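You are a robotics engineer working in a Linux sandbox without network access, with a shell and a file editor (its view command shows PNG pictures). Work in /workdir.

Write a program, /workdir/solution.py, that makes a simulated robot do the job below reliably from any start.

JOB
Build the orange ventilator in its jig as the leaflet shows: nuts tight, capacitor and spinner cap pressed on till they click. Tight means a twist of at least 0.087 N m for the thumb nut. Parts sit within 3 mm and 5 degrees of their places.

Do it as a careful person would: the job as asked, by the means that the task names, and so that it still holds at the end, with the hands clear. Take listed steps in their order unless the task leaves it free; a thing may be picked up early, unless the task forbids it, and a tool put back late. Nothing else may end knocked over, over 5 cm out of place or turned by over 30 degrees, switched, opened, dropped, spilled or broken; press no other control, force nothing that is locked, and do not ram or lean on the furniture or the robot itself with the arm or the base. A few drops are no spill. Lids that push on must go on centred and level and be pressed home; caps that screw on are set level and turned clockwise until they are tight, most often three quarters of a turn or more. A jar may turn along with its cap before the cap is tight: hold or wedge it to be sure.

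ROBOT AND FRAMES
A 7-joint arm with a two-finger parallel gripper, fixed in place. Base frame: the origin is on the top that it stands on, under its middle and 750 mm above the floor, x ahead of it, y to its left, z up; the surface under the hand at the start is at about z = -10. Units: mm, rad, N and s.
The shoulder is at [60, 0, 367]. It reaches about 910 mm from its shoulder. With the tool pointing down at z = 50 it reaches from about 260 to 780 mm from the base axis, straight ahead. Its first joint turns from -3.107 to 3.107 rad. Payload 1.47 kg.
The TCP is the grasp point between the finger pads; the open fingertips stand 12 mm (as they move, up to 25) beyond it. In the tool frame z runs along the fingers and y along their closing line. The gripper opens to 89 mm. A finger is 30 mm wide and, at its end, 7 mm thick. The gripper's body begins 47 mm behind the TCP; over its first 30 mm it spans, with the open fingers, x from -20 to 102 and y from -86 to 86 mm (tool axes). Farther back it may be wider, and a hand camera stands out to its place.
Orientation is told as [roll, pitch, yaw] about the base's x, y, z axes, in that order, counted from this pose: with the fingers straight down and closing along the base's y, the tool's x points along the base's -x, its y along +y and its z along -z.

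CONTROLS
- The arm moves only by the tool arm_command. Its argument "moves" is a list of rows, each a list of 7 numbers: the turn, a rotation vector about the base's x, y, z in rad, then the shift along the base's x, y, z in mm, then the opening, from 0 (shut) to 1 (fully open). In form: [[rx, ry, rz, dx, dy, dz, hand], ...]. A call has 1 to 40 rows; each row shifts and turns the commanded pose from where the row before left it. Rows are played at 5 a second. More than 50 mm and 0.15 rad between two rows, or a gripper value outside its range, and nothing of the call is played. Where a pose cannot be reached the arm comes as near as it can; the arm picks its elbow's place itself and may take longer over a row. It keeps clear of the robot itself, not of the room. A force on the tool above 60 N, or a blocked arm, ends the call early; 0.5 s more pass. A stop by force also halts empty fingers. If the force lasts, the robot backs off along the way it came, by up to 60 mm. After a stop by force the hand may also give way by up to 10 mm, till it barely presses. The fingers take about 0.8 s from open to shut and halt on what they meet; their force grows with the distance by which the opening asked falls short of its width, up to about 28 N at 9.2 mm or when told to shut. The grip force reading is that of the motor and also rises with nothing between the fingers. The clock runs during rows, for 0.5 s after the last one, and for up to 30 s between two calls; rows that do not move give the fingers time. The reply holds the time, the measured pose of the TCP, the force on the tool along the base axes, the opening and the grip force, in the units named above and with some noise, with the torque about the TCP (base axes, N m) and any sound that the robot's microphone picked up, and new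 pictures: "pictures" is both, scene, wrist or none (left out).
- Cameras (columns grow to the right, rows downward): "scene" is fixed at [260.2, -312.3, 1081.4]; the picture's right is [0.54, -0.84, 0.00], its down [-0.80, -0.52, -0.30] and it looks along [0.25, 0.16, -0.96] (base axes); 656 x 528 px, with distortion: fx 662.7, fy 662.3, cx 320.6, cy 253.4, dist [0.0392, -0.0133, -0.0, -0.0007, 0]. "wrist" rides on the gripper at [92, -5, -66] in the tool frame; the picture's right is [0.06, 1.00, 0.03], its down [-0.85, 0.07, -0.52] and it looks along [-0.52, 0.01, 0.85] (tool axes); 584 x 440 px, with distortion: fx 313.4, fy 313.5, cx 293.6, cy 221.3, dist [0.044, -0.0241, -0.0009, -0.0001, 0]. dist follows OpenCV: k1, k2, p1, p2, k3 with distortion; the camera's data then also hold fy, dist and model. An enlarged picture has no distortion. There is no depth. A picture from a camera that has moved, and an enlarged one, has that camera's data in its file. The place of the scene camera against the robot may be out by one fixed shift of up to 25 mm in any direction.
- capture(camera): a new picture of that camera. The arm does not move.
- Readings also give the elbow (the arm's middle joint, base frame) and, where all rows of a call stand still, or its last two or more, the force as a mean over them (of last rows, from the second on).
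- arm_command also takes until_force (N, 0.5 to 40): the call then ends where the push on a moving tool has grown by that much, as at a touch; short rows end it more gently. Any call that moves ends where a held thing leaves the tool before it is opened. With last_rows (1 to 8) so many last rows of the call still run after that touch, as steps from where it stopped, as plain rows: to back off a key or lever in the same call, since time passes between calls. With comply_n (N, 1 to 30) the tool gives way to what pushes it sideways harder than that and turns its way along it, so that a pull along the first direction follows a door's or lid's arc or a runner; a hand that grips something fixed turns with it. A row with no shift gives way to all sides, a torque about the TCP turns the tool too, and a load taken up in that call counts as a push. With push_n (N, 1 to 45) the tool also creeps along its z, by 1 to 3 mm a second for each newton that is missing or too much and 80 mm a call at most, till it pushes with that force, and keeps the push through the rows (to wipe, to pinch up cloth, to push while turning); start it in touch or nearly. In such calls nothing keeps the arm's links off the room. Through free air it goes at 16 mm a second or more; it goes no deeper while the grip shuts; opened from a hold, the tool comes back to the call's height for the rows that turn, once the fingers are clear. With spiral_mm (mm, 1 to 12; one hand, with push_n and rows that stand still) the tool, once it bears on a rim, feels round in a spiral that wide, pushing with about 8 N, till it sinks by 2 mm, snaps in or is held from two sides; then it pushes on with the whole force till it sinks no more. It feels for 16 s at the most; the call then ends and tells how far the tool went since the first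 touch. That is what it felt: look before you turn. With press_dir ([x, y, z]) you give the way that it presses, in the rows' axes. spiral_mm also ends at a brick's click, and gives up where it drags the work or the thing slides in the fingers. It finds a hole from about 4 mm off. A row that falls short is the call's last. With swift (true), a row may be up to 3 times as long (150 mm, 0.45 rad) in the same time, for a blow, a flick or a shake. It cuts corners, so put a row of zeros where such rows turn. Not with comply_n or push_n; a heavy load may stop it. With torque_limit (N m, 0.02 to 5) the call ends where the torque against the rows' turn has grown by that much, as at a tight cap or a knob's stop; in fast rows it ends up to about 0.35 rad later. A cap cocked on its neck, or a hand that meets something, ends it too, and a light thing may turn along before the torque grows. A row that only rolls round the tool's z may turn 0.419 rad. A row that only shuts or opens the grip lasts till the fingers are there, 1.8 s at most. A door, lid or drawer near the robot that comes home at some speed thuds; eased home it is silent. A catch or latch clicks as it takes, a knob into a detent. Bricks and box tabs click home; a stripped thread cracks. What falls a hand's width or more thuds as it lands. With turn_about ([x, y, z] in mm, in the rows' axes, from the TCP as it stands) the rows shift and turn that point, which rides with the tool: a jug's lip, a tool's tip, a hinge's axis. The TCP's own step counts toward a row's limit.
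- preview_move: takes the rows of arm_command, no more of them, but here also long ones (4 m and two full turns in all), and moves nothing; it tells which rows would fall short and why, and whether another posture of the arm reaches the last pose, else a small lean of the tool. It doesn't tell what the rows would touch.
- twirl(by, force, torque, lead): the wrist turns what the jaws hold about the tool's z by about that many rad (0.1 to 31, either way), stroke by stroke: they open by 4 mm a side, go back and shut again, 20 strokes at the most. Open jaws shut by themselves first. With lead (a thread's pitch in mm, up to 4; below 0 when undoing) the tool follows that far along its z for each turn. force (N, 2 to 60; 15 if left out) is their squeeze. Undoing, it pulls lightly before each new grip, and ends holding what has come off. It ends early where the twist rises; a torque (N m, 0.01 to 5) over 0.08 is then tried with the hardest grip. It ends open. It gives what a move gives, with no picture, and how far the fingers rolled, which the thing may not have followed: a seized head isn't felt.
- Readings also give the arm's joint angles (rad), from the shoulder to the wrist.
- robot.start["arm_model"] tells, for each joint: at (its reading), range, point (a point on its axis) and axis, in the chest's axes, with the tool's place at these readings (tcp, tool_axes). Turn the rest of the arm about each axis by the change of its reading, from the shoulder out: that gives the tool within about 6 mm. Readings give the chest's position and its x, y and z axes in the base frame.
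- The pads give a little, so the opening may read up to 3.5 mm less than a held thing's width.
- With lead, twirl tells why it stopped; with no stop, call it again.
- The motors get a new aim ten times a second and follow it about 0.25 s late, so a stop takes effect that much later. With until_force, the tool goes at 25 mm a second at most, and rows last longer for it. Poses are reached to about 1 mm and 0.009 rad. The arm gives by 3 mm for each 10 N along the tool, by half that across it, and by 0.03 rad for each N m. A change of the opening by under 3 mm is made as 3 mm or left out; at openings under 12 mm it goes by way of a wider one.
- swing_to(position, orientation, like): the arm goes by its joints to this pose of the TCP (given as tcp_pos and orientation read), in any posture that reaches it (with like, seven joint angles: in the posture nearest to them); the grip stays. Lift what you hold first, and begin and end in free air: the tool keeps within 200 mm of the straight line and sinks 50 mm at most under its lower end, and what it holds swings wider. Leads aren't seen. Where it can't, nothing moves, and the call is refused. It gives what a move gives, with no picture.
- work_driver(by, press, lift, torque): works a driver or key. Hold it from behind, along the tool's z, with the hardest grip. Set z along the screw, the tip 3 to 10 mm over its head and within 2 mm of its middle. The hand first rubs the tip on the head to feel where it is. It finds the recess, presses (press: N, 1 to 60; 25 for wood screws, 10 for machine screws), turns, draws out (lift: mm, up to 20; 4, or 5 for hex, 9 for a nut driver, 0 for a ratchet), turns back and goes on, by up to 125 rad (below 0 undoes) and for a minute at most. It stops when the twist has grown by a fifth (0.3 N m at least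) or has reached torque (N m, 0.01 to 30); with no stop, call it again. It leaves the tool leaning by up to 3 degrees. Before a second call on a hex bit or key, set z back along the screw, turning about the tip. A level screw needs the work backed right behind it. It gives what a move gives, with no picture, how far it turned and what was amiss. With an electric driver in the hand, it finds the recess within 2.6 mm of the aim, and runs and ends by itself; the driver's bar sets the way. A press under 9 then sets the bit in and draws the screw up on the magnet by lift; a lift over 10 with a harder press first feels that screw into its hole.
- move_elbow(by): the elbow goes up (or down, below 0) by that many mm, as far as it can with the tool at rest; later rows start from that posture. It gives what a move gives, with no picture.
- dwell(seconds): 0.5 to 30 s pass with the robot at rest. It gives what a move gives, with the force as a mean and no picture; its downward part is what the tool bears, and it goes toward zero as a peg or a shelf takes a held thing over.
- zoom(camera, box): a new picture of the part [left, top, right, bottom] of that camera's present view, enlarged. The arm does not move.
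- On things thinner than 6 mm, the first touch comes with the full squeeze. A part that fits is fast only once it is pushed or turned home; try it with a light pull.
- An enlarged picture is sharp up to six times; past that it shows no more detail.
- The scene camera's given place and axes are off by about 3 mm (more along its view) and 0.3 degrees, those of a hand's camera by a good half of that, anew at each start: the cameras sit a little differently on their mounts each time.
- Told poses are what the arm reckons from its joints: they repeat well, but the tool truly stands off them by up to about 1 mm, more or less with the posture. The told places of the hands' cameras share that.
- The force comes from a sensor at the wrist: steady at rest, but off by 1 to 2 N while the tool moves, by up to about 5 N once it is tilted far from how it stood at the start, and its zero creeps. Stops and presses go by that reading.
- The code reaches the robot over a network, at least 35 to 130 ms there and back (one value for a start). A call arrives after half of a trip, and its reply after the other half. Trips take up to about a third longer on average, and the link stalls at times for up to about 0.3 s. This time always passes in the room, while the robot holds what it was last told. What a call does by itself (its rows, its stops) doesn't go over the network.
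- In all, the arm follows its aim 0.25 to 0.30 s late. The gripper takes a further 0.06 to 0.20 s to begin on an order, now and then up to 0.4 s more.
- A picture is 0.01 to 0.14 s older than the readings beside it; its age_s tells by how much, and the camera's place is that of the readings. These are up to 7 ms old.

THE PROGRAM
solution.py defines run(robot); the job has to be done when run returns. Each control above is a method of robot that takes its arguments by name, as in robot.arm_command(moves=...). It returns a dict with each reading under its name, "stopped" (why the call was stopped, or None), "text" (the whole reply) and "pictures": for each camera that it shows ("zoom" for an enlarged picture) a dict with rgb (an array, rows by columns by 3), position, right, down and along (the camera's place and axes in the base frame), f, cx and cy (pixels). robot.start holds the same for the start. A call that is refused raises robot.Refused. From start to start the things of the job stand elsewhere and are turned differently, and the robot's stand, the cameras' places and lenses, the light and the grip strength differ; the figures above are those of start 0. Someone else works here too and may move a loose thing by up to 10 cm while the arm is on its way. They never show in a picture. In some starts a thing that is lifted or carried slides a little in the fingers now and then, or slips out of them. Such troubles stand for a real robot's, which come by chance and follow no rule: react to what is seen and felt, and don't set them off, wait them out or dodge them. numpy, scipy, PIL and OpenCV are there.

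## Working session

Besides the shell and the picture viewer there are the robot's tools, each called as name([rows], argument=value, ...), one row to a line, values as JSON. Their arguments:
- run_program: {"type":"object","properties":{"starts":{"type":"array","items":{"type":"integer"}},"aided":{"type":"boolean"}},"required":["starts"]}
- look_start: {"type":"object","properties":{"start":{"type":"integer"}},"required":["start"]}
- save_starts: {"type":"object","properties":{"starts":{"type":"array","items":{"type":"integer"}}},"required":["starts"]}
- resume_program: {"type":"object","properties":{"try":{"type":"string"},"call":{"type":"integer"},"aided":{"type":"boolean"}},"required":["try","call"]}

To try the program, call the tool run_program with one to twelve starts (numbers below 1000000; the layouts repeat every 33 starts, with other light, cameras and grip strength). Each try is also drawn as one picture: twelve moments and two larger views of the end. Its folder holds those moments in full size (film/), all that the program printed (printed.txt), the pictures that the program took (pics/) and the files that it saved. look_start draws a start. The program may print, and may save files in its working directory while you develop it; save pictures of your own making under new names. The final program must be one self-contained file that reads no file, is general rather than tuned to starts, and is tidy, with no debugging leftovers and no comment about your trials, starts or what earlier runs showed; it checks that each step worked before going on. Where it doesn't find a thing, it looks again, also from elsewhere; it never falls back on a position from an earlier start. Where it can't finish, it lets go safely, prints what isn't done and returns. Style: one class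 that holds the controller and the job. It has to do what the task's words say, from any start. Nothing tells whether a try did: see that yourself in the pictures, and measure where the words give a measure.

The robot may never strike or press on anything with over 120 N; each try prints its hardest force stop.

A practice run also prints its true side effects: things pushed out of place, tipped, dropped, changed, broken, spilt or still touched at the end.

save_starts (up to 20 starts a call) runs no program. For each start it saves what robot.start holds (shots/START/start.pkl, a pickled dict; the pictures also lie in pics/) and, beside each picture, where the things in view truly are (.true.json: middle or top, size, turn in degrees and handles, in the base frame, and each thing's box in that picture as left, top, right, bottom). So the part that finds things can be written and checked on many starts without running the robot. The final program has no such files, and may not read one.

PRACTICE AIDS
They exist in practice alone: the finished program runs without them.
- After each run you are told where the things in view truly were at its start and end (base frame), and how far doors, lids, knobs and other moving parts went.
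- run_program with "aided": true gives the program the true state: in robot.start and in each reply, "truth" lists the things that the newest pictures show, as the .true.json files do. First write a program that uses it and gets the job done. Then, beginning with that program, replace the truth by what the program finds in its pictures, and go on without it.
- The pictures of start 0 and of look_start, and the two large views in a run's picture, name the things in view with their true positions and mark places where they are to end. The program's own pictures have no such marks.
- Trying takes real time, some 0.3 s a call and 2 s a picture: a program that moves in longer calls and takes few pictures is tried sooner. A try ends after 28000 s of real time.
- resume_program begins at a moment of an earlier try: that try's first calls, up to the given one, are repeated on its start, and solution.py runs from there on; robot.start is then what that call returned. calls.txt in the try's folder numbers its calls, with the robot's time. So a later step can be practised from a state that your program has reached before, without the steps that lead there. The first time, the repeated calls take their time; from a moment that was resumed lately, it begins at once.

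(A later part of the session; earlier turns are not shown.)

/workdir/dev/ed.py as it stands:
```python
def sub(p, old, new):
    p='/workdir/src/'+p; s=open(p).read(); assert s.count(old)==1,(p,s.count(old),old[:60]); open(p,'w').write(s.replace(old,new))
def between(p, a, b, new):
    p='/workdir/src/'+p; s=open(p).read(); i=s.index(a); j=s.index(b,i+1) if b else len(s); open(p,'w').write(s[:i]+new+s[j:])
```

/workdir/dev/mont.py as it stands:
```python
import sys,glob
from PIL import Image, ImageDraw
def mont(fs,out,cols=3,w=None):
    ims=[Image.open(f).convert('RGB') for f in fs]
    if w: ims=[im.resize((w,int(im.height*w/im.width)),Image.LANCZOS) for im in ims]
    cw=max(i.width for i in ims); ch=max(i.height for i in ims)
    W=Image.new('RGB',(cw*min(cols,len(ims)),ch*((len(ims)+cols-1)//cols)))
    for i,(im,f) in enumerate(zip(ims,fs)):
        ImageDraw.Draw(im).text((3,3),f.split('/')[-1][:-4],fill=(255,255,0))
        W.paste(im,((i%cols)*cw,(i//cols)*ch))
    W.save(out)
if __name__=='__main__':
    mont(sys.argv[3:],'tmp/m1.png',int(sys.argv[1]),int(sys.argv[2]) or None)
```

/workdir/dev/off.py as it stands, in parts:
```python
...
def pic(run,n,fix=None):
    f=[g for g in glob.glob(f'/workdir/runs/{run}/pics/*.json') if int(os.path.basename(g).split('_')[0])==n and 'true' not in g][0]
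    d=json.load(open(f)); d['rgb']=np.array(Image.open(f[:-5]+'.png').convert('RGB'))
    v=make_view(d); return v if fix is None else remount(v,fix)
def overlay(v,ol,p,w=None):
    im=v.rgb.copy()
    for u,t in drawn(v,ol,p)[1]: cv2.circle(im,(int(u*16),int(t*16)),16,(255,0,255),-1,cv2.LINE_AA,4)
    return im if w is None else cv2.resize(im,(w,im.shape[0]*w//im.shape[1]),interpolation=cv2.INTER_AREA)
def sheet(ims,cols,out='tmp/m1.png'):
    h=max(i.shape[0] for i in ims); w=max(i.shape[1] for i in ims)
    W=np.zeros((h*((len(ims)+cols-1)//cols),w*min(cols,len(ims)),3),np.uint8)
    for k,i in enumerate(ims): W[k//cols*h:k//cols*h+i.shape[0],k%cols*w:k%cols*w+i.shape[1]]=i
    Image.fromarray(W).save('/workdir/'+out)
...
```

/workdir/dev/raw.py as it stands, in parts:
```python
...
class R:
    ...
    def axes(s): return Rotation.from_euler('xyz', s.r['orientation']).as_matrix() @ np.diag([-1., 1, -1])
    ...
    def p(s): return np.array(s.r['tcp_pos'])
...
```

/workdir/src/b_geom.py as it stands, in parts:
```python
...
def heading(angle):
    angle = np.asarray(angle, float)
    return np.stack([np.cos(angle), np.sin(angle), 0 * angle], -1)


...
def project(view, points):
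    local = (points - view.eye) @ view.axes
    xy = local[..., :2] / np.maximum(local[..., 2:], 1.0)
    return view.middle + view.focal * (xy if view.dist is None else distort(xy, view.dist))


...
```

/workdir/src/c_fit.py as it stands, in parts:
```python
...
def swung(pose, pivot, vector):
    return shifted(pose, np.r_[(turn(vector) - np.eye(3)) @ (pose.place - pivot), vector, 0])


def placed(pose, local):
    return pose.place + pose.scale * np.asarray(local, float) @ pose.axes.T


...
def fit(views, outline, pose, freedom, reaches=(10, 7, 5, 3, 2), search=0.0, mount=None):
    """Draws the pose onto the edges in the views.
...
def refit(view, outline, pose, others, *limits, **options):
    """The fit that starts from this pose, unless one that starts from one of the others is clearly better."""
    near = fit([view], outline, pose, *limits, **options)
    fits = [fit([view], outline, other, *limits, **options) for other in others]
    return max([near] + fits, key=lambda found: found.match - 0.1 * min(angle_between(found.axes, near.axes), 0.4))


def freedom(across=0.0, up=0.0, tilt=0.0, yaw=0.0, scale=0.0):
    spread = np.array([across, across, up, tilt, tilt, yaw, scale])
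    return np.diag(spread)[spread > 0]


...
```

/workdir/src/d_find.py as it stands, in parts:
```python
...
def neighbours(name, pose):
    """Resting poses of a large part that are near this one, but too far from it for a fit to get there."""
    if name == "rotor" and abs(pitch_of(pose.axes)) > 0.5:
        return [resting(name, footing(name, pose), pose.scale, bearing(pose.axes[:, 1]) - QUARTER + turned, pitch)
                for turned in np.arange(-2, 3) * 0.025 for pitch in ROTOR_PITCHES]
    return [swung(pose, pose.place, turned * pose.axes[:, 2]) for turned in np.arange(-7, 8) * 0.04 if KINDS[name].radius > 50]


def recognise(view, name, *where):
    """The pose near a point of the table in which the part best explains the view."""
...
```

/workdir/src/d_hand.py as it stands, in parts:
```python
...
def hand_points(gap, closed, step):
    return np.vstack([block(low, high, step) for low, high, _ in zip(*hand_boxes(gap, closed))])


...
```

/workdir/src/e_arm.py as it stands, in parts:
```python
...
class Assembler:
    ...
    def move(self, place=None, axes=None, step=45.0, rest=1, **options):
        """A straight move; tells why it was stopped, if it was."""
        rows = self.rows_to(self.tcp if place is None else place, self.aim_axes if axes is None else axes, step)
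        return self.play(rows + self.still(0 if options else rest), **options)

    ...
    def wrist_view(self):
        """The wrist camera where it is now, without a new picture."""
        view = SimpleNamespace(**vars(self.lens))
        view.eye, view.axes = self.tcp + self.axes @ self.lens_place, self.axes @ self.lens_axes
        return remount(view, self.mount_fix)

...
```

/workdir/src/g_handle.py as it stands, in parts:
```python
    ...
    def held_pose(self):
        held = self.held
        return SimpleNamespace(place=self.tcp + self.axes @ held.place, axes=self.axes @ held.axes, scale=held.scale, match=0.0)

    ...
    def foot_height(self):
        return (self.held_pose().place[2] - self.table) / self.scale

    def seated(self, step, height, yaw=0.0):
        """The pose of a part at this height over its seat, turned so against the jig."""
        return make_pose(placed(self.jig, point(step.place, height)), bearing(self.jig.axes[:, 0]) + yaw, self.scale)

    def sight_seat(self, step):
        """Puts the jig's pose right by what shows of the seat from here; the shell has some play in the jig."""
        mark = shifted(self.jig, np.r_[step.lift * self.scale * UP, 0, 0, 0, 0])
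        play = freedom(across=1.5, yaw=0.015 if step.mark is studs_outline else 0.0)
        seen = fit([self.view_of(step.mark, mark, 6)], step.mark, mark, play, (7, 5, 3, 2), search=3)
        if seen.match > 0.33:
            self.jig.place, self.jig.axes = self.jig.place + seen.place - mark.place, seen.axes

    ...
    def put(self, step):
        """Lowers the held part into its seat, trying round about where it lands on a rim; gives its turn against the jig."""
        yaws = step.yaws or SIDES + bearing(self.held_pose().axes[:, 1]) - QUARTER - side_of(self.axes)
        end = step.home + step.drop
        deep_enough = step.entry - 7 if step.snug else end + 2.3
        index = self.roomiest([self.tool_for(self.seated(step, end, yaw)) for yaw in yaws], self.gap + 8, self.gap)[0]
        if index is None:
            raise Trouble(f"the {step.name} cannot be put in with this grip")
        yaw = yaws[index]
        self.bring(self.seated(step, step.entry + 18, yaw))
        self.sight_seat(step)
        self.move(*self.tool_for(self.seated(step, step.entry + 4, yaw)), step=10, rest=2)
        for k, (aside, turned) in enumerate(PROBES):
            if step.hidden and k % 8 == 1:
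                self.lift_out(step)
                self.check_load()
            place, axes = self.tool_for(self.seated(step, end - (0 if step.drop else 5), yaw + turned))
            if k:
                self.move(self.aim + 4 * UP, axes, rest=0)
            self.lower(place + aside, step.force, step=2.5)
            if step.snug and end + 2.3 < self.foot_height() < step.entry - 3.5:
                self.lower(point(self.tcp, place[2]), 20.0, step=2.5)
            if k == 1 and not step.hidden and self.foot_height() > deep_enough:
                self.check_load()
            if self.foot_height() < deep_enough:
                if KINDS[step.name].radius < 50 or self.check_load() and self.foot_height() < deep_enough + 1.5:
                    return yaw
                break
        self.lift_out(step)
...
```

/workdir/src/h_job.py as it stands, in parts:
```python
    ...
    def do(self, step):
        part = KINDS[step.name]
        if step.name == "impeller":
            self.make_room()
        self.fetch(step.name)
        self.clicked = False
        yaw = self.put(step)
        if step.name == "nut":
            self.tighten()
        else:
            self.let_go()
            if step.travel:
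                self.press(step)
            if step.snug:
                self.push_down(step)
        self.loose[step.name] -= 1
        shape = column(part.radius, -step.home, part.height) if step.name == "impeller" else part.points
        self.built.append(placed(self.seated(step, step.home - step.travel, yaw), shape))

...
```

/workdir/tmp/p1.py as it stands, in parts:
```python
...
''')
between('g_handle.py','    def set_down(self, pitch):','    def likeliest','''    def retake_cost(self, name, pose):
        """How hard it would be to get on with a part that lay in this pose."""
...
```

resume_program(try="051_start22", call=580, aided=true)

```text
start 22: the program ran to its end; ended at 1418 s after 23 calls; force stops 0; side effects: wm blade is still touched; picture: runs/052_start22/film.png
truly, at the start (base frame, mm): bronze bush middle [712.0, -435.0, 0.0], turned -58.0 degrees; bronze bush middle [409.0, -319.0, 0.0], turned -46.0 degrees; wound stator middle [341.0, -76.0, 11.0], turned 48.0 degrees; motor rotor middle [284.0, -22.0, 52.0], turned -136.0 degrees; nylon spacer middle [514.0, -259.0, -1.0], turned -101.0 degrees; front shell middle [514.0, 50.0, 16.0], turned -28.0 degrees; black grommet middle [638.0, -381.0, -2.0], turned 89.0 degrees; black grommet middle [548.0, -399.0, -2.0], turned 24.0 degrees; black grommet middle [409.0, -243.0, -2.0], turned -63.0 degrees; black grommet middle [415.0, -27.0, -2.0], turned 129.0 degrees; fan impeller middle [727.0, -299.0, 3.0], turned 25.0 degrees; thumb nut middle [182.0, -232.0, -1.0], turned -169.0 degrees; thumb nut middle [693.0, -128.0, -1.0], turned 61.0 degrees; thumb nut middle [585.0, -281.0, -1.0], turned -101.0 degrees; thumb nut middle [442.0, -337.0, -1.0], turned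 -166.0 degrees; run capacitor middle [588.0, -64.0, 2.0], turned -78.0 degrees
truly, at the end (base frame, mm): 
start [537.9, -154.4, 165.3] F [-1.2, 0.0, -0.6] T [-0.05, -0.1, 0.08] gap 40.3 stopped in row 9: th
   {}
[[0.41, -0.88, 0.24], [-0.77, -0.47, -0.42], [0.48, -0.01, -0.87]]
go [0. 0. 0.] [538.0, -154.4, 165.3] F [-1.1, 0.0, -1.0] T [-0.05, -0.09, 0.07] gap 40.3 
go [0. 0. 0.] [538.0, -154.4, 165.5] F [-0.8, -0.1, -0.6] T [-0.03, -0.14, 0.09] gap 49.6 
   {}
go [ 0.  0. 40.] [538.1, -154.0, 205.3] F [-0.7, -0.2, -1.1] T [-0.02, -0.13, 0.08] gap 49.6 
   {}
go [ -4.1  -2.  -10.3] [533.5, -156.0, 195.0] F [-0.4, -0.1, -1.0] T [0.03, -0.07, 0.03] gap 13.7 
go [  0.   0. -30.] [534.5, -155.9, 172.9] F [-0.3, -0.1, 0.5] T [0.05, -0.1, 0.02] gap 13.7 stopped in row 20: t
go [0. 0. 0.] [533.8, -156.3, 173.2] F [-0.3, 0.2, -0.2] T [0.0, -0.1, 0.03] gap 13.7 
go [  0.   0. -30.] [534.5, -156.0, 172.6] F [0.0, 0.0, 0.4] T [0.02, -0.05, 0.04] gap 13.7 stopped in row 5: th
go [0. 0. 0.] [533.5, -156.3, 172.9] F [-0.2, 0.0, -0.3] T [0.05, -0.06, 0.03] gap 13.7 
go [ 0.  0. -2.] [534.7, -156.2, 172.6] F [0.0, -0.1, 1.7] T [0.07, -0.08, 0.03] gap 13.7 
go [ 0.  0. -2.] [535.3, -156.7, 172.4] F [-0.6, 0.0, 5.2] T [0.06, 0.01, 0.03] gap 13.7 
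go [ 0.  0. -2.] [536.2, -156.6, 172.3] F [-0.8, 0.6, 8.5] T [0.07, 0.03, 0.03] gap 13.7 
go [ 0.  0. -2.] [537.2, -157.0, 172.2] F [-1.1, 0.6, 11.2] T [0.01, -0.03, 0.03] gap 13.7 
go [ 0.  0. -2.] [537.9, -157.3, 172.5] F [-1.5, 0.8, 14.1] T [0.05, 0.04, 0.03] gap 13.7 
go [ 0.  0. -2.] [538.7, -157.5, 172.4] F [-2.5, 1.5, 17.4] T [0.06, 0.02, 0.03] gap 13.7 
go [ 0.  0. -2.] [539.0, -157.6, 172.3] F [-2.3, 1.3, 20.2] T [0.07, 0.04, 0.03] gap 13.7 
   {}
```

```bash
cd /workdir && ls runs/052_start22/pics | head; python3 -c "
import json,glob
f=sorted(glob.glob('/workdir/runs/052_start22/pics/*true*'))
print(f[:3]); print(open(f[1]).read()[:400] if f else '')"; python3 dev/mont.py 3 500 $(ls runs/052_start22/pics/*wrist.png | sed -n 1,3p)
```

```text
639_scene.json
639_scene.png
640_wrist.json
640_wrist.png
643_scene.json
643_scene.png
644_wrist.json
644_wrist.png
646_scene.json
646_scene.png
[]
```

View /workdir/tmp/m1.png

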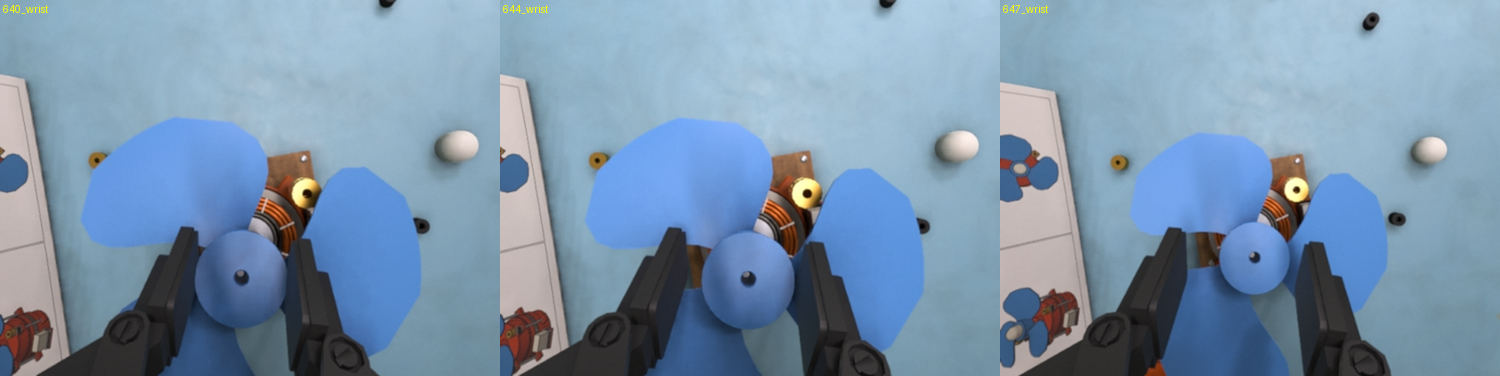

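```bash
cd /workdir && sed -n '/^def hub_outline/,/^def column/p;/^def shaft_outline/,/^def rotor_outline/p' src/c_fit.py; cat > tmp/i1.py <<'E'
exec(open('/workdir/dev/off.py').read())
run='051_start22'; ims=[]; s=0.975
v=pic(run,619); p=recognise(v,'impeller',np.array([727.,-299,-7]),s,False,30); p=fit([v],impeller_outline,p,freedom(across=2,yaw=.05,scale=.02)); print(p.place,p.match,p.scale)
v=pic(run,624); p=refit(v,impeller_outline,p,neighbours('impeller',p),freedom(across=1,yaw=.03,scale=.01)); print(p.place,p.match,p.scale)
rel=((p.place-v.eye)@v.axes,v.axes.T@p.axes); s=p.scale
for k in (631,637,641):
    v=pic(run,k); q=SimpleNamespace(place=v.eye+v.axes@rel[0],axes=v.axes@rel[1],scale=s,match=0)
    y=v.axes[:,0]
    r=max((fit([v],impeller_outline,swung(q,q.place+15*UP,a*y),freedom(across=2,up=2,yaw=.05,tilt=.1),(14,10,7,5,3,2)) for a in np.arange(-.3,.31,.05)),key=lambda r:r.match)
    print(k,'rigid',q.place,q.axes[:,2],'seen',r.place,r.axes[:,2],round(r.match,2),'y',y); ims.append(overlay(v,impeller_outline,r,500))
sheet(ims,3)
E
python3 tmp/i1.py
```

```text
def shaft_outline(eye):
    return np.vstack([flanks(eye, 4.78, 72, 87, 10), flanks(eye, 2.85, 92, 116, 16), near_arc(eye, 4.78, 88.4, 20),
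                      rim(eye, 1.7, 118.7, 16, 1)])


def rotor_outline(eye):
def hub_outline(eye):
    return np.vstack([circle(20.85, 20.7, 72), circle(3.1, 20.7, 36)])


def blade_points(radii, shares):
    """Points on the three blades, at shares of the way from a blade's low edge to its high one."""
    known = [21, 28, 35.5, 43.6, 53, 60, 67, 76, 83, 88]
    high = np.interp(radii, known, np.radians([-3, 3, 10, 15, 18, 21.5, 21, 15, 2, -18]))[:, None]
    low = np.interp(radii, known, np.radians([-66, -68, -70, -72, -71, -69, -66, -60, -50, -32]))[:, None]
    angles = (low + shares * (high - low))[None] + 2 * np.pi / 3 * np.arange(3)[:, None, None]
    return radii[:, None, None] * heading(angles) + (2.3 + 15.7 * shares)[:, None] * UP


def impeller_outline(eye):
    sides = blade_points(np.arange(28.0, 70.0, 3.0), np.array([0.0, 1.0]))
    edges = np.concatenate([(sides[:, 1:] + sides[:, :-1]) / 2, unit(np.diff(sides, axis=1))], -1)
    return np.vstack([hub_outline(eye), edges.reshape(-1, 6)])


# ---------------------------------------------------------------- the parts

def column(radius, low, high, centre=(0.0, 0.0)):
[ 720.63 -299.22   -7.  ] 0.8064516129032258 0.9850414635842567
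[ 721.22 -299.35   -7.  ] 0.6611111111111111 0.9817475240144657
631 rigid [ 529.87 -156.43  149.98] [0. 0. 1.] seen [ 529.34 -155.22  148.8 ] [ 0.02 -0.04  1.  ] 0.74 y [-0.83 -0.55 -0.05]
637 rigid [ 531.68 -157.61  129.22] [-0.02  0.02  1.  ] seen [ 531.16 -156.63  128.26] [ 0.01 -0.02  1.  ] 0.73 y [-0.83 -0.56 -0.05]
641 rigid [ 534.13 -160.15  125.76] [-0.03  0.04  1.  ] seen [ 532.22 -156.34  127.66] [ 0.09 -0.19  0.98] 0.66 y [-0.84 -0.54 -0.05]
```

```bash
cd /workdir && python3 - <<'E'
exec(open('/workdir/dev/ed.py').read())
sub('g_handle.py','''    def sight_seat(self, step):''','''    def uncover_seat(self, step):
        """Takes the held part aside to where neither it nor the fingers hide the seat from the camera."""
        view, hand, shifts = self.wrist_view(), hand_points(self.gap, self.gap, 6), 50 * heading(SIDES)
        covers = np.vstack([placed(self.held_pose(), KINDS[step.name].points), self.tcp + hand[hand[:, 2] > -30] @ self.axes.T])
        room = cdist(project(view, self.seated(step, step.entry - 15).place - shifts), project(view, covers)).min(1)
        self.move(self.aim + shifts[room.argmax()], step=10.0, rest=2)

    def sight_seat(self, step):''')
sub('g_handle.py','''        self.sight_seat(step)
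''','''        if step.name == "impeller":
            self.uncover_seat(step)
        self.sight_seat(step)
''')
sub('g_handle.py','deep_enough = step.entry - 7 if step.snug else end + 2.3','deep_enough = end + (12 if step.snug else 2.3)')
sub('g_handle.py','self.foot_height() < step.entry - 3.5:','self.foot_height() < step.entry - 11:')
E
python3 - <<'E'
import re
L=open('/workdir/runs/051_start24/calls.txt').read().split('\n'); print(L[0][:200]); print(' '.join(f"{l.split()[0]}:{float(l.split()[1]):.0f}{l.split()[3][0]}" for l in L[185:235] if l))
E
ls runs/051_start24/film; ls runs/051_start24/pics | grep png | awk -F_ '$1>190 && $1<260' | tr '\n' ' '
```

```text
1 3.9 s arm_command
186:303a 187:304a 188:308a 189:310s 190:314a 191:314z 192:315z 193:316a 194:318a 195:320a 196:321a 197:323a 198:325a 199:326a 200:326c 201:331a 202:334a 203:334z 204:337a 205:338a 206:340a 207:340z 208:341a 209:343a 210:345a 211:349a 212:349z 213:349z 214:351a 215:354a 216:356a 217:357a 218:358a 219:361a 220:362a 221:362c 222:367a 223:369s 224:372a 225:372z 226:374a 227:377a 228:379a 229:379z 230:380a 231:384a 232:388a 233:390a 234:392s 235:393a
00_0s.png
01_26s.png
02_50s.png
03_76s.png
04_105s.png
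05_138s.png
06_187s.png
07_237s.png
08_299s.png
09_374s.png
10_464s.png
11_562s.png
209_wrist.png 213_zoom.png 218_zoom.png 224_zoom.png 225_zoom.png 234_wrist.png 238_zoom.png 242_zoom.png 247_zoom.png 248_zoom.png 257_wrist.png 
```

```bash
cd /workdir && ls && wc -l src/*.py && ls runs | tail -12 && cat dev/build.sh && cat dev/sum.sh && cat dev/lg.sh
```

```text
__pycache__
dev
pics
runs
shots
solution.py
src
start0
tmp
   33 src/a_head.py
  128 src/b_geom.py
  384 src/c_fit.py
  194 src/d_find.py
  131 src/d_hand.py
  290 src/e_arm.py
  195 src/f_scan.py
  250 src/g_handle.py
  150 src/h_job.py
 1755 total
050_start42
050_start43
050_start44
050_start46
050_start47
051_start20
051_start21
051_start22
051_start23
051_start24
051_start25
052_start22
#!/bin/bash
cd /workdir; cat src/*.py "$@" > solution.py; python3 -m py_compile solution.py
#!/bin/bash
# one-paragraph summary of runs
for r in "$@"; do python3 - $r <<'P'
import sys,re
L=open(f'/workdir/runs/{sys.argv[1]}/log.txt').read().split('\n'); out=[]; n=0; t=0; hard=0; call=0
for l in L:
    m=re.match(r'#(\d+) t(\d+)',l)
    if m: call,t=m.groups()
    if m and 'until_force' in l and ': 8.0' not in l: n+=1
    m=re.search(r'hardest at (\d+)',l)
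    if m and int(m[1])>hard: hard=int(m[1]); out.append(f'<HARD {hard} #{call}>')
    if 'heard' in l and 'thud' in l: out.append(f'<thud #{call}>')
    if l.startswith('== STEP'): out.append('|'+l.split()[2])
    if l.startswith('  took'):
        n=0; w=l.split(); 
        if w[w.index('pitch')+1]!='None': out.append('mv')
    if l.startswith('  put'): out.append(f"p{n}:{re.search(r'foot (\S+)',l)[1]}" if n>1 else '')
    if 'TROUBLE' in l: out.append(f'<{l[13:]} #{call}>')
    if 'Traceback' in l or 'REFUSED' in l: out.append('<<'+l[:80])
print(sys.argv[1],f't{t}',' '.join(x for x in out if x))
P
done
#!/bin/bash
# compact log: lg.sh RUN WIDTH FROM TO
sed -e 's/stops so far: [0-9]*, the hardest at [0-9]* N[ |]*//' runs/$1/log.txt | grep -vE "^#[0-9]+ t[0-9]+ (arm_c[0-9]+|swing0) +(\{'until_force': 4.0\} )?p.* F\[-?[01]\.[0-9], -?[01]\.[0-9], -?[0-9]\.[0-9]\] gap[0-9.]+ gf[0-9.-]+ q3=[-0-9.]+ *$" | sed -n "/${3:-.}/,/${4:-NEVER}/p" | sed -e 's/the force on the tool changed by as much as was asked.*lies[^|]*/F/' -e "s/{'until_force': /{uf/" -e 's/  */ /g' -e 's/ turn \[ *-\?0\. -\?0\. -\?0\. *\]//' -e 's/ at \[[^]]*\]//' -e 's/, /,/g' -e 's/ r\[[^]]*\]//' -e 's/ gf[-0-9.]*//' -e 's/ s[01]\.[0-9]*//' -e 's/true-est/T/' -e 's/ tilt 0//' -e 's/ foot -\?[0-9.]*$//' -e 's/ moved//' -e 's/stopped in row/st/' -e 's/arm_c/c/' -e 's/ q3=-\?0\.[0-3]//' -e 's/^ //' | cut -c1-${2:-200}
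```

```bash
cd /workdir && sed -n 215,262p runs/051_start24/calls.txt | cut -c1-260; cat runs/051_start24/printed.txt | tail -20; ls runs/051_start24/pics | grep png | sed -n 228,265p | tr '\n' ' '
```

```text
215 354.5 s arm_command
216 355.8 s arm_command
217 357.1 s arm_command
218 358.1 s arm_command
219 360.7 s arm_command
220 361.8 s arm_command
221 361.9 s capture
222 367.4 s arm_command
223 369.1 s swing_to
224 371.9 s arm_command
225 372.0 s zoom
226 374.2 s arm_command
227 376.9 s arm_command
228 378.7 s arm_command
229 378.8 s zoom
230 380.1 s arm_command
231 383.9 s arm_command
232 388.1 s arm_command
233 390.3 s arm_command
234 391.7 s swing_to
235 393.3 s arm_command
236 394.4 s arm_command
237 394.5 s capture
238 394.9 s zoom
239 395.3 s zoom
240 401.1 s arm_command
241 402.1 s arm_command
242 402.2 s capture
243 404.5 s arm_command
244 405.6 s arm_command
245 405.7 s capture
246 406.1 s zoom
247 406.3 s zoom
248 406.4 s zoom
249 410.6 s arm_command
250 412.3 s swing_to
251 413.4 s arm_command
252 413.5 s capture
253 413.9 s zoom
254 414.2 s zoom
255 414.8 s zoom
256 415.4 s zoom
257 415.9 s zoom
258 416.1 s zoom
259 416.3 s zoom
260 416.4 s zoom
261 416.6 s zoom
262 416.8 s zoom
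Trying again: the capacitor slipped out of the fingers.
Trying again: the rotor slipped out of the fingers.
Stopped: no rotor was found. Not done: rotor, spacer, bush, front shell, grommet, grommet, grommet, grommet, nut, nut, nut, nut, impeller, cap.
```

```bash
cd /workdir && ls runs/051_start24 runs/051_start24/pics | head -30; ls runs/051_start24/pics | grep -E '^2[2-6]' | tr '\n' ' '; cat src/g_handle.py
```

```text
runs/051_start24:
calls.txt
film
film.png
pics
printed.txt
solution.py

runs/051_start24/pics:
000_scene.json
000_scene.png
000_wrist.json
000_wrist.png
007_wrist.json
007_wrist.png
008_zoom.json
008_zoom.png
013_zoom.json
013_zoom.png
018_zoom.json
018_zoom.png
022_zoom.json
022_zoom.png
026_zoom.json
026_zoom.png
032_wrist.json
032_wrist.png
033_zoom.json
033_zoom.png
034_zoom.json
224_zoom.json 224_zoom.png 225_zoom.json 225_zoom.png 234_wrist.json 234_wrist.png 238_zoom.json 238_zoom.png 242_zoom.json 242_zoom.png 247_zoom.json 247_zoom.png 248_zoom.json 248_zoom.png 257_wrist.json 257_wrist.png 261_zoom.json 261_zoom.png 266_zoom.json 266_zoom.png 
    # ------------------------------------------------------------ taking parts

    def grasp_pose(self, thing, way):
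        """The tool's pose for this grip on the part."""
        pose, floor = thing.pose, thing.points[:, 2].min()
        side, low = bearing(pose.axes[:, 1]) + way.offset, 1 if way.lean >= 0 else -1
        axes = tool_axes(side, way.lean)
        corner = point(placed(pose, way.spot), floor + way.tips * self.scale) + low * way.past * heading(side)
        return corner - 15 * low * axes[:, 0] - tip_reach(way.width * self.scale) * axes[:, 2], axes

    def best_grip(self, thing):
        """The grip on this part that is within reach, leaves most room and needs least handling, and its cost."""
        best, least = None, np.inf
        ways = grips(thing.name, thing.pose)
        for width in {way.width for way in ways}:
            alike = [way for way in ways if way.width == width]
            extra = np.array([way.cost + 0.5 * sum(np.exp(-abs(wrap(way.offset - bad.offset)) - abs(way.lean - bad.lean))
                                                   for bad in thing.failed) for way in alike])
            index, cost = self.roomiest([self.grasp_pose(thing, way) for way in alike],
                                        min(FULL_GAP, width * self.scale + 12), width * self.scale, extra, thing)
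            if cost < least:
                best, least = alike[index], cost
        return best, least

    def view_of(self, outline, pose, margin):
        return self.close_up(placed(pose, outline((self.wrist_view().eye - pose.place) @ pose.axes / pose.scale)[:, :3]), margin)

    def measure(self, thing):
        """Finds a part's pose anew from close by; tells whether it lies as it was thought to."""
        part, was = KINDS[thing.name], thing.pose
        view = self.view_of(part.outline, was, 14)
        others = neighbours(thing.name, was)
        if thing.name in TUMBLES:
            others = guesses(view, thing.name, footing(thing.name, was), was.scale, True, 10)
        pose = refit(view, part.outline, was, others, freedom(across=3, yaw=0.1, scale=0.02), search=10)
        if pose.match - (was.match < HANDLED) * off_colour(thing.name, view, pose, self.table_tone) < part.enough - 0.19:
            self.dismiss(thing)
            raise Trouble(f"the {thing.name} is not where it was")
        if thing.name == "nut":
            pose = read_collar(view, pose)
        if not thing.sure:
            pose, thing.sure = read_label(view, pose)
        pose.match = max(pose.match, was.match)
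        thing.pose, thing.points, thing.missed = pose, placed(pose, part.points), False
        return apart(pose.place, was.place) < 6 and angle_between(pose.axes, was.axes) < 0.18

    def grip(self, opening):
        self.opening = opening
        self.play(self.still(1))

    def lower(self, place, force, step=5.0, aside=0.0):
        """Goes down to the place slowly, from straight over it or from `aside` of that; tells whether it met something."""
        rows = self.rows_to(point(place + aside, self.tcp[2] - 1), self.aim_axes) + self.rows_to(place, self.aim_axes, step)
        return self.play(rows, until_force=force)

    def take(self, thing):
        """Picks a part up off the table; gives the grip that it is held by."""
        part = KINDS[thing.name]
        for _ in range(4):
            way = self.best_grip(thing)[0]
            if way is None:
                self.dismiss(thing)
                raise Trouble(f"the {thing.name} is out of reach")
            place, axes = self.grasp_pose(thing, way)
            width, aside = way.width * self.scale, way.aside * heading(side_of(axes))
            rise = (np.ptp(thing.points[:, 2]) - way.tips + 8) * UP + aside
            self.opening = min(FULL_GAP, width + 40)
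            thing.failed.append(way)
            self.travel(place + rise + 30 * UP, axes)
            if self.measure(thing):
                break
            thing.failed.pop()
        else:
            self.dismiss(thing)
            raise Trouble(f"the {thing.name} was not made out")
        place, axes = self.grasp_pose(thing, way)
        self.opening = min(FULL_GAP, width + 12)
        met = self.play(self.rows_to(place + rise, axes, 10.0) + self.still(1), until_force=4.0)
        if met or self.lower(place, 3.0, aside=aside) and self.tcp[2] > place[2] + 2.5:
            raise Trouble(f"the fingers met something over the {thing.name}")
        self.grip(0.0)
        if not width - 4.5 < self.gap < width + 2:
            raise Trouble(f"the fingers did not close on the {thing.name}")
        pose = refit(self.view_of(part.outline, thing.pose, 6), part.outline, thing.pose, neighbours(thing.name, thing.pose),
                     freedom(across=1, yaw=0.03, scale=0.01))
        self.things = [other for other in self.things if other is not thing]
        self.held = SimpleNamespace(name=thing.name, gap=self.gap, up=self.axes[2],
                                    pitch=0.0 if way.pitch is None else pitch_of(pose.axes))
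        self.hold(pose)
        self.move(self.aim + 15 * UP + aside, step=8.0, rest=0)
        return way

    # ------------------------------------------------------------ a part in the hand

    def hold(self, pose):
        """Notes the held part's pose in the tool's frame."""
        self.held.place, self.held.axes = (pose.place - self.tcp) @ self.axes, self.axes.T @ pose.axes
        self.held.scale = pose.scale

    def held_pose(self):
        held = self.held
        return SimpleNamespace(place=self.tcp + self.axes @ held.place, axes=self.axes @ held.axes, scale=held.scale, match=0.0)

    def tool_for(self, pose):
        """The tool's pose that gives the held part this pose."""
        axes = pose.axes @ self.held.axes.T
        return pose.place - axes @ self.held.place, axes

    def check_load(self):
        """Looks how the part has slid or swung in the fingers; tells whether it is still turned as it was."""
        name, pose = self.held.name, self.held_pose()
        pinch = self.tcp + (tip_reach(self.gap) - 4) * self.axes[:, 2]
        view = self.view_of(KINDS[name].outline, pose, 10)
        seen = slipped(view, name, pose, pinch, self.axes, self.axes @ self.held.up)
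        if seen.match > 0.3 + 0.3 * min(angle_between(seen.axes, pose.axes), 0.5):
            self.hold(seen)
        return angle_between(self.held_pose().axes, pose.axes) < 0.1

    def bring(self, pose):
        """Takes the held part to this pose, anew where it turns out to have swung in the fingers."""
        for _ in range(3):
            self.travel(*self.tool_for(pose))
            if self.check_load():
                break

    def let_go(self, rise=25.0):
        gap, self.held = self.held.gap, None
        self.grip(min(FULL_GAP, gap + 8))
        self.move(self.aim + rise * UP, step=10.0, rest=0)

    def retake_cost(self, name, pose):
        """How hard it would be to get on with a part that lay in this pose."""
        way, cost = self.best_grip(make_thing(name, pose))
        return 9.0 if way is None else cost + (way.cost >= CARRY_COST)

    def resting_place(self, pitch):
        """A pose on a free spot of the table for the held part, tipped by this much, where it is easy to take again."""
        name, best, least = self.held.name, None, np.inf
        yaw = bearing(self.held_pose().axes[:, 1]) - QUARTER
        for spot in self.free_spots(KINDS[name].radius):
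            poses = [resting(name, spot, self.held.scale, yaw + turned, pitch) for turned in SIDES[::2]]
            unlike = poses if name in ("rotor", "capacitor") or abs(pitch) > 0.5 else poses[:1]
            extra = 0.02 * np.abs(wrap(SIDES[::2])) + [self.retake_cost(name, pose) for pose in unlike]
            index, cost = self.roomiest([self.tool_for(pose) for pose in poses], self.gap + 8, self.gap, extra)
            if cost < least - 0.1:
                best, least = poses[index], cost
            if least < 0.25:
                break
        if best is None:
            raise Trouble(f"there is no room to put the {name} down", final=True)
        return best

    def set_down(self, pitch):
        """Puts the held part on the table, tipped by this much; a small one is left to settle the last of the way."""
        name, pose = self.held.name, self.resting_place(pitch)
        short = np.clip(wrap(self.held.pitch - pitch), -0.33, 0.33) * (name in TUMBLES and pitch == 0)
        release = resting(name, footing(name, pose), pose.scale, bearing(pose.axes[:, 1]) - QUARTER, pitch + short)
        self.bring(shifted(release, np.r_[18 * UP, 0, 0, 0, 0]))
        place, axes = self.tool_for(release)
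        self.move(place + 12 * UP, axes)
        self.lower(place - 5 * UP, 2.5, step=2.5)
        pose.match, self.last_met[name] = HANDLED, pose.place
        self.things.append(make_thing(name, pose, sure=name != "capacitor"))
        self.let_go()

    def likeliest(self, name):
        """The part of this kind to go for: one that was just handled, else the most clearly seen."""
        if not self.named(name):
            self.search(name)
        return max(self.named(name), key=lambda thing: thing.pose.match - 0.3 * thing.missed - 0.2 * len(thing.failed))

    def spot(self, name):
        """Looks anew at the table round a part of this kind, and gives the one to go for."""
        thing = self.likeliest(name)
        self.last_met[name] = thing.pose.place
        if len(thing.failed) > 3:
            self.dismiss(thing)
        self.scan(self.last_met[name], 360, sought=name)
        return self.likeliest(name)

    def fetch(self, name):
        """Takes a part of this kind in a grip that it can be put in with, after standing it up or moving it if need be."""
        self.spot(name)
        for _ in range(6):
            way = self.take(self.likeliest(name))
            if way.pitch is None:
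                return
            self.set_down(way.pitch)
        raise Trouble(f"the {name} could not be taken as it has to be")

    # ------------------------------------------------------------ putting parts in

    def foot_height(self):
        return (self.held_pose().place[2] - self.table) / self.scale

    def seated(self, step, height, yaw=0.0):
        """The pose of a part at this height over its seat, turned so against the jig."""
        return make_pose(placed(self.jig, point(step.place, height)), bearing(self.jig.axes[:, 0]) + yaw, self.scale)

    def uncover_seat(self, step):
        """Takes the held part aside to where neither it nor the fingers hide the seat from the camera."""
        view, hand, shifts = self.wrist_view(), hand_points(self.gap, self.gap, 6), 50 * heading(SIDES)
        covers = np.vstack([placed(self.held_pose(), KINDS[step.name].points), self.tcp + hand[hand[:, 2] > -30] @ self.axes.T])
        room = cdist(project(view, self.seated(step, step.entry - 15).place - shifts), project(view, covers)).min(1)
        self.move(self.aim + shifts[room.argmax()], step=10.0, rest=2)

    def sight_seat(self, step):
        """Puts the jig's pose right by what shows of the seat from here; the shell has some play in the jig."""
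        mark = shifted(self.jig, np.r_[step.lift * self.scale * UP, 0, 0, 0, 0])
        play = freedom(across=1.5, yaw=0.015 if step.mark is studs_outline else 0.0)
        seen = fit([self.view_of(step.mark, mark, 6)], step.mark, mark, play, (7, 5, 3, 2), search=3)
        if seen.match > 0.33:
            self.jig.place, self.jig.axes = self.jig.place + seen.place - mark.place, seen.axes

    def lift_out(self, step):
        self.move(self.aim + (step.entry + 18 - self.foot_height()) * self.scale * UP, step=8)

    def put(self, step):
        """Lowers the held part into its seat, trying round about where it lands on a rim; gives its turn against the jig."""
        yaws = step.yaws or SIDES + bearing(self.held_pose().axes[:, 1]) - QUARTER - side_of(self.axes)
        end = step.home + step.drop
        deep_enough = end + (12 if step.snug else 2.3)
        index = self.roomiest([self.tool_for(self.seated(step, end, yaw)) for yaw in yaws], self.gap + 8, self.gap)[0]
        if index is None:
            raise Trouble(f"the {step.name} cannot be put in with this grip")
        yaw = yaws[index]
        self.bring(self.seated(step, step.entry + 18, yaw))
        if step.name == "impeller":
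            self.uncover_seat(step)
        self.sight_seat(step)
        self.move(*self.tool_for(self.seated(step, step.entry + 4, yaw)), step=10, rest=2)
        for k, (aside, turned) in enumerate(PROBES):
            if step.hidden and k % 8 == 1:
                self.lift_out(step)
                self.check_load()
            place, axes = self.tool_for(self.seated(step, end - (0 if step.drop else 5), yaw + turned))
            if k:
                self.move(self.aim + 4 * UP, axes, rest=0)
            self.lower(place + aside, step.force, step=2.5)
            if step.snug and end + 2.3 < self.foot_height() < step.entry - 11:
                self.lower(point(self.tcp, place[2]), 20.0, step=2.5)
            if k == 1 and not step.hidden and self.foot_height() > deep_enough:
                self.check_load()
            if self.foot_height() < deep_enough:
                if KINDS[step.name].radius < 50 or self.check_load() and self.foot_height() < deep_enough + 1.5:
                    return yaw
                break
        self.lift_out(step)
        raise Trouble(f"the {step.name} does not go into its seat")
```

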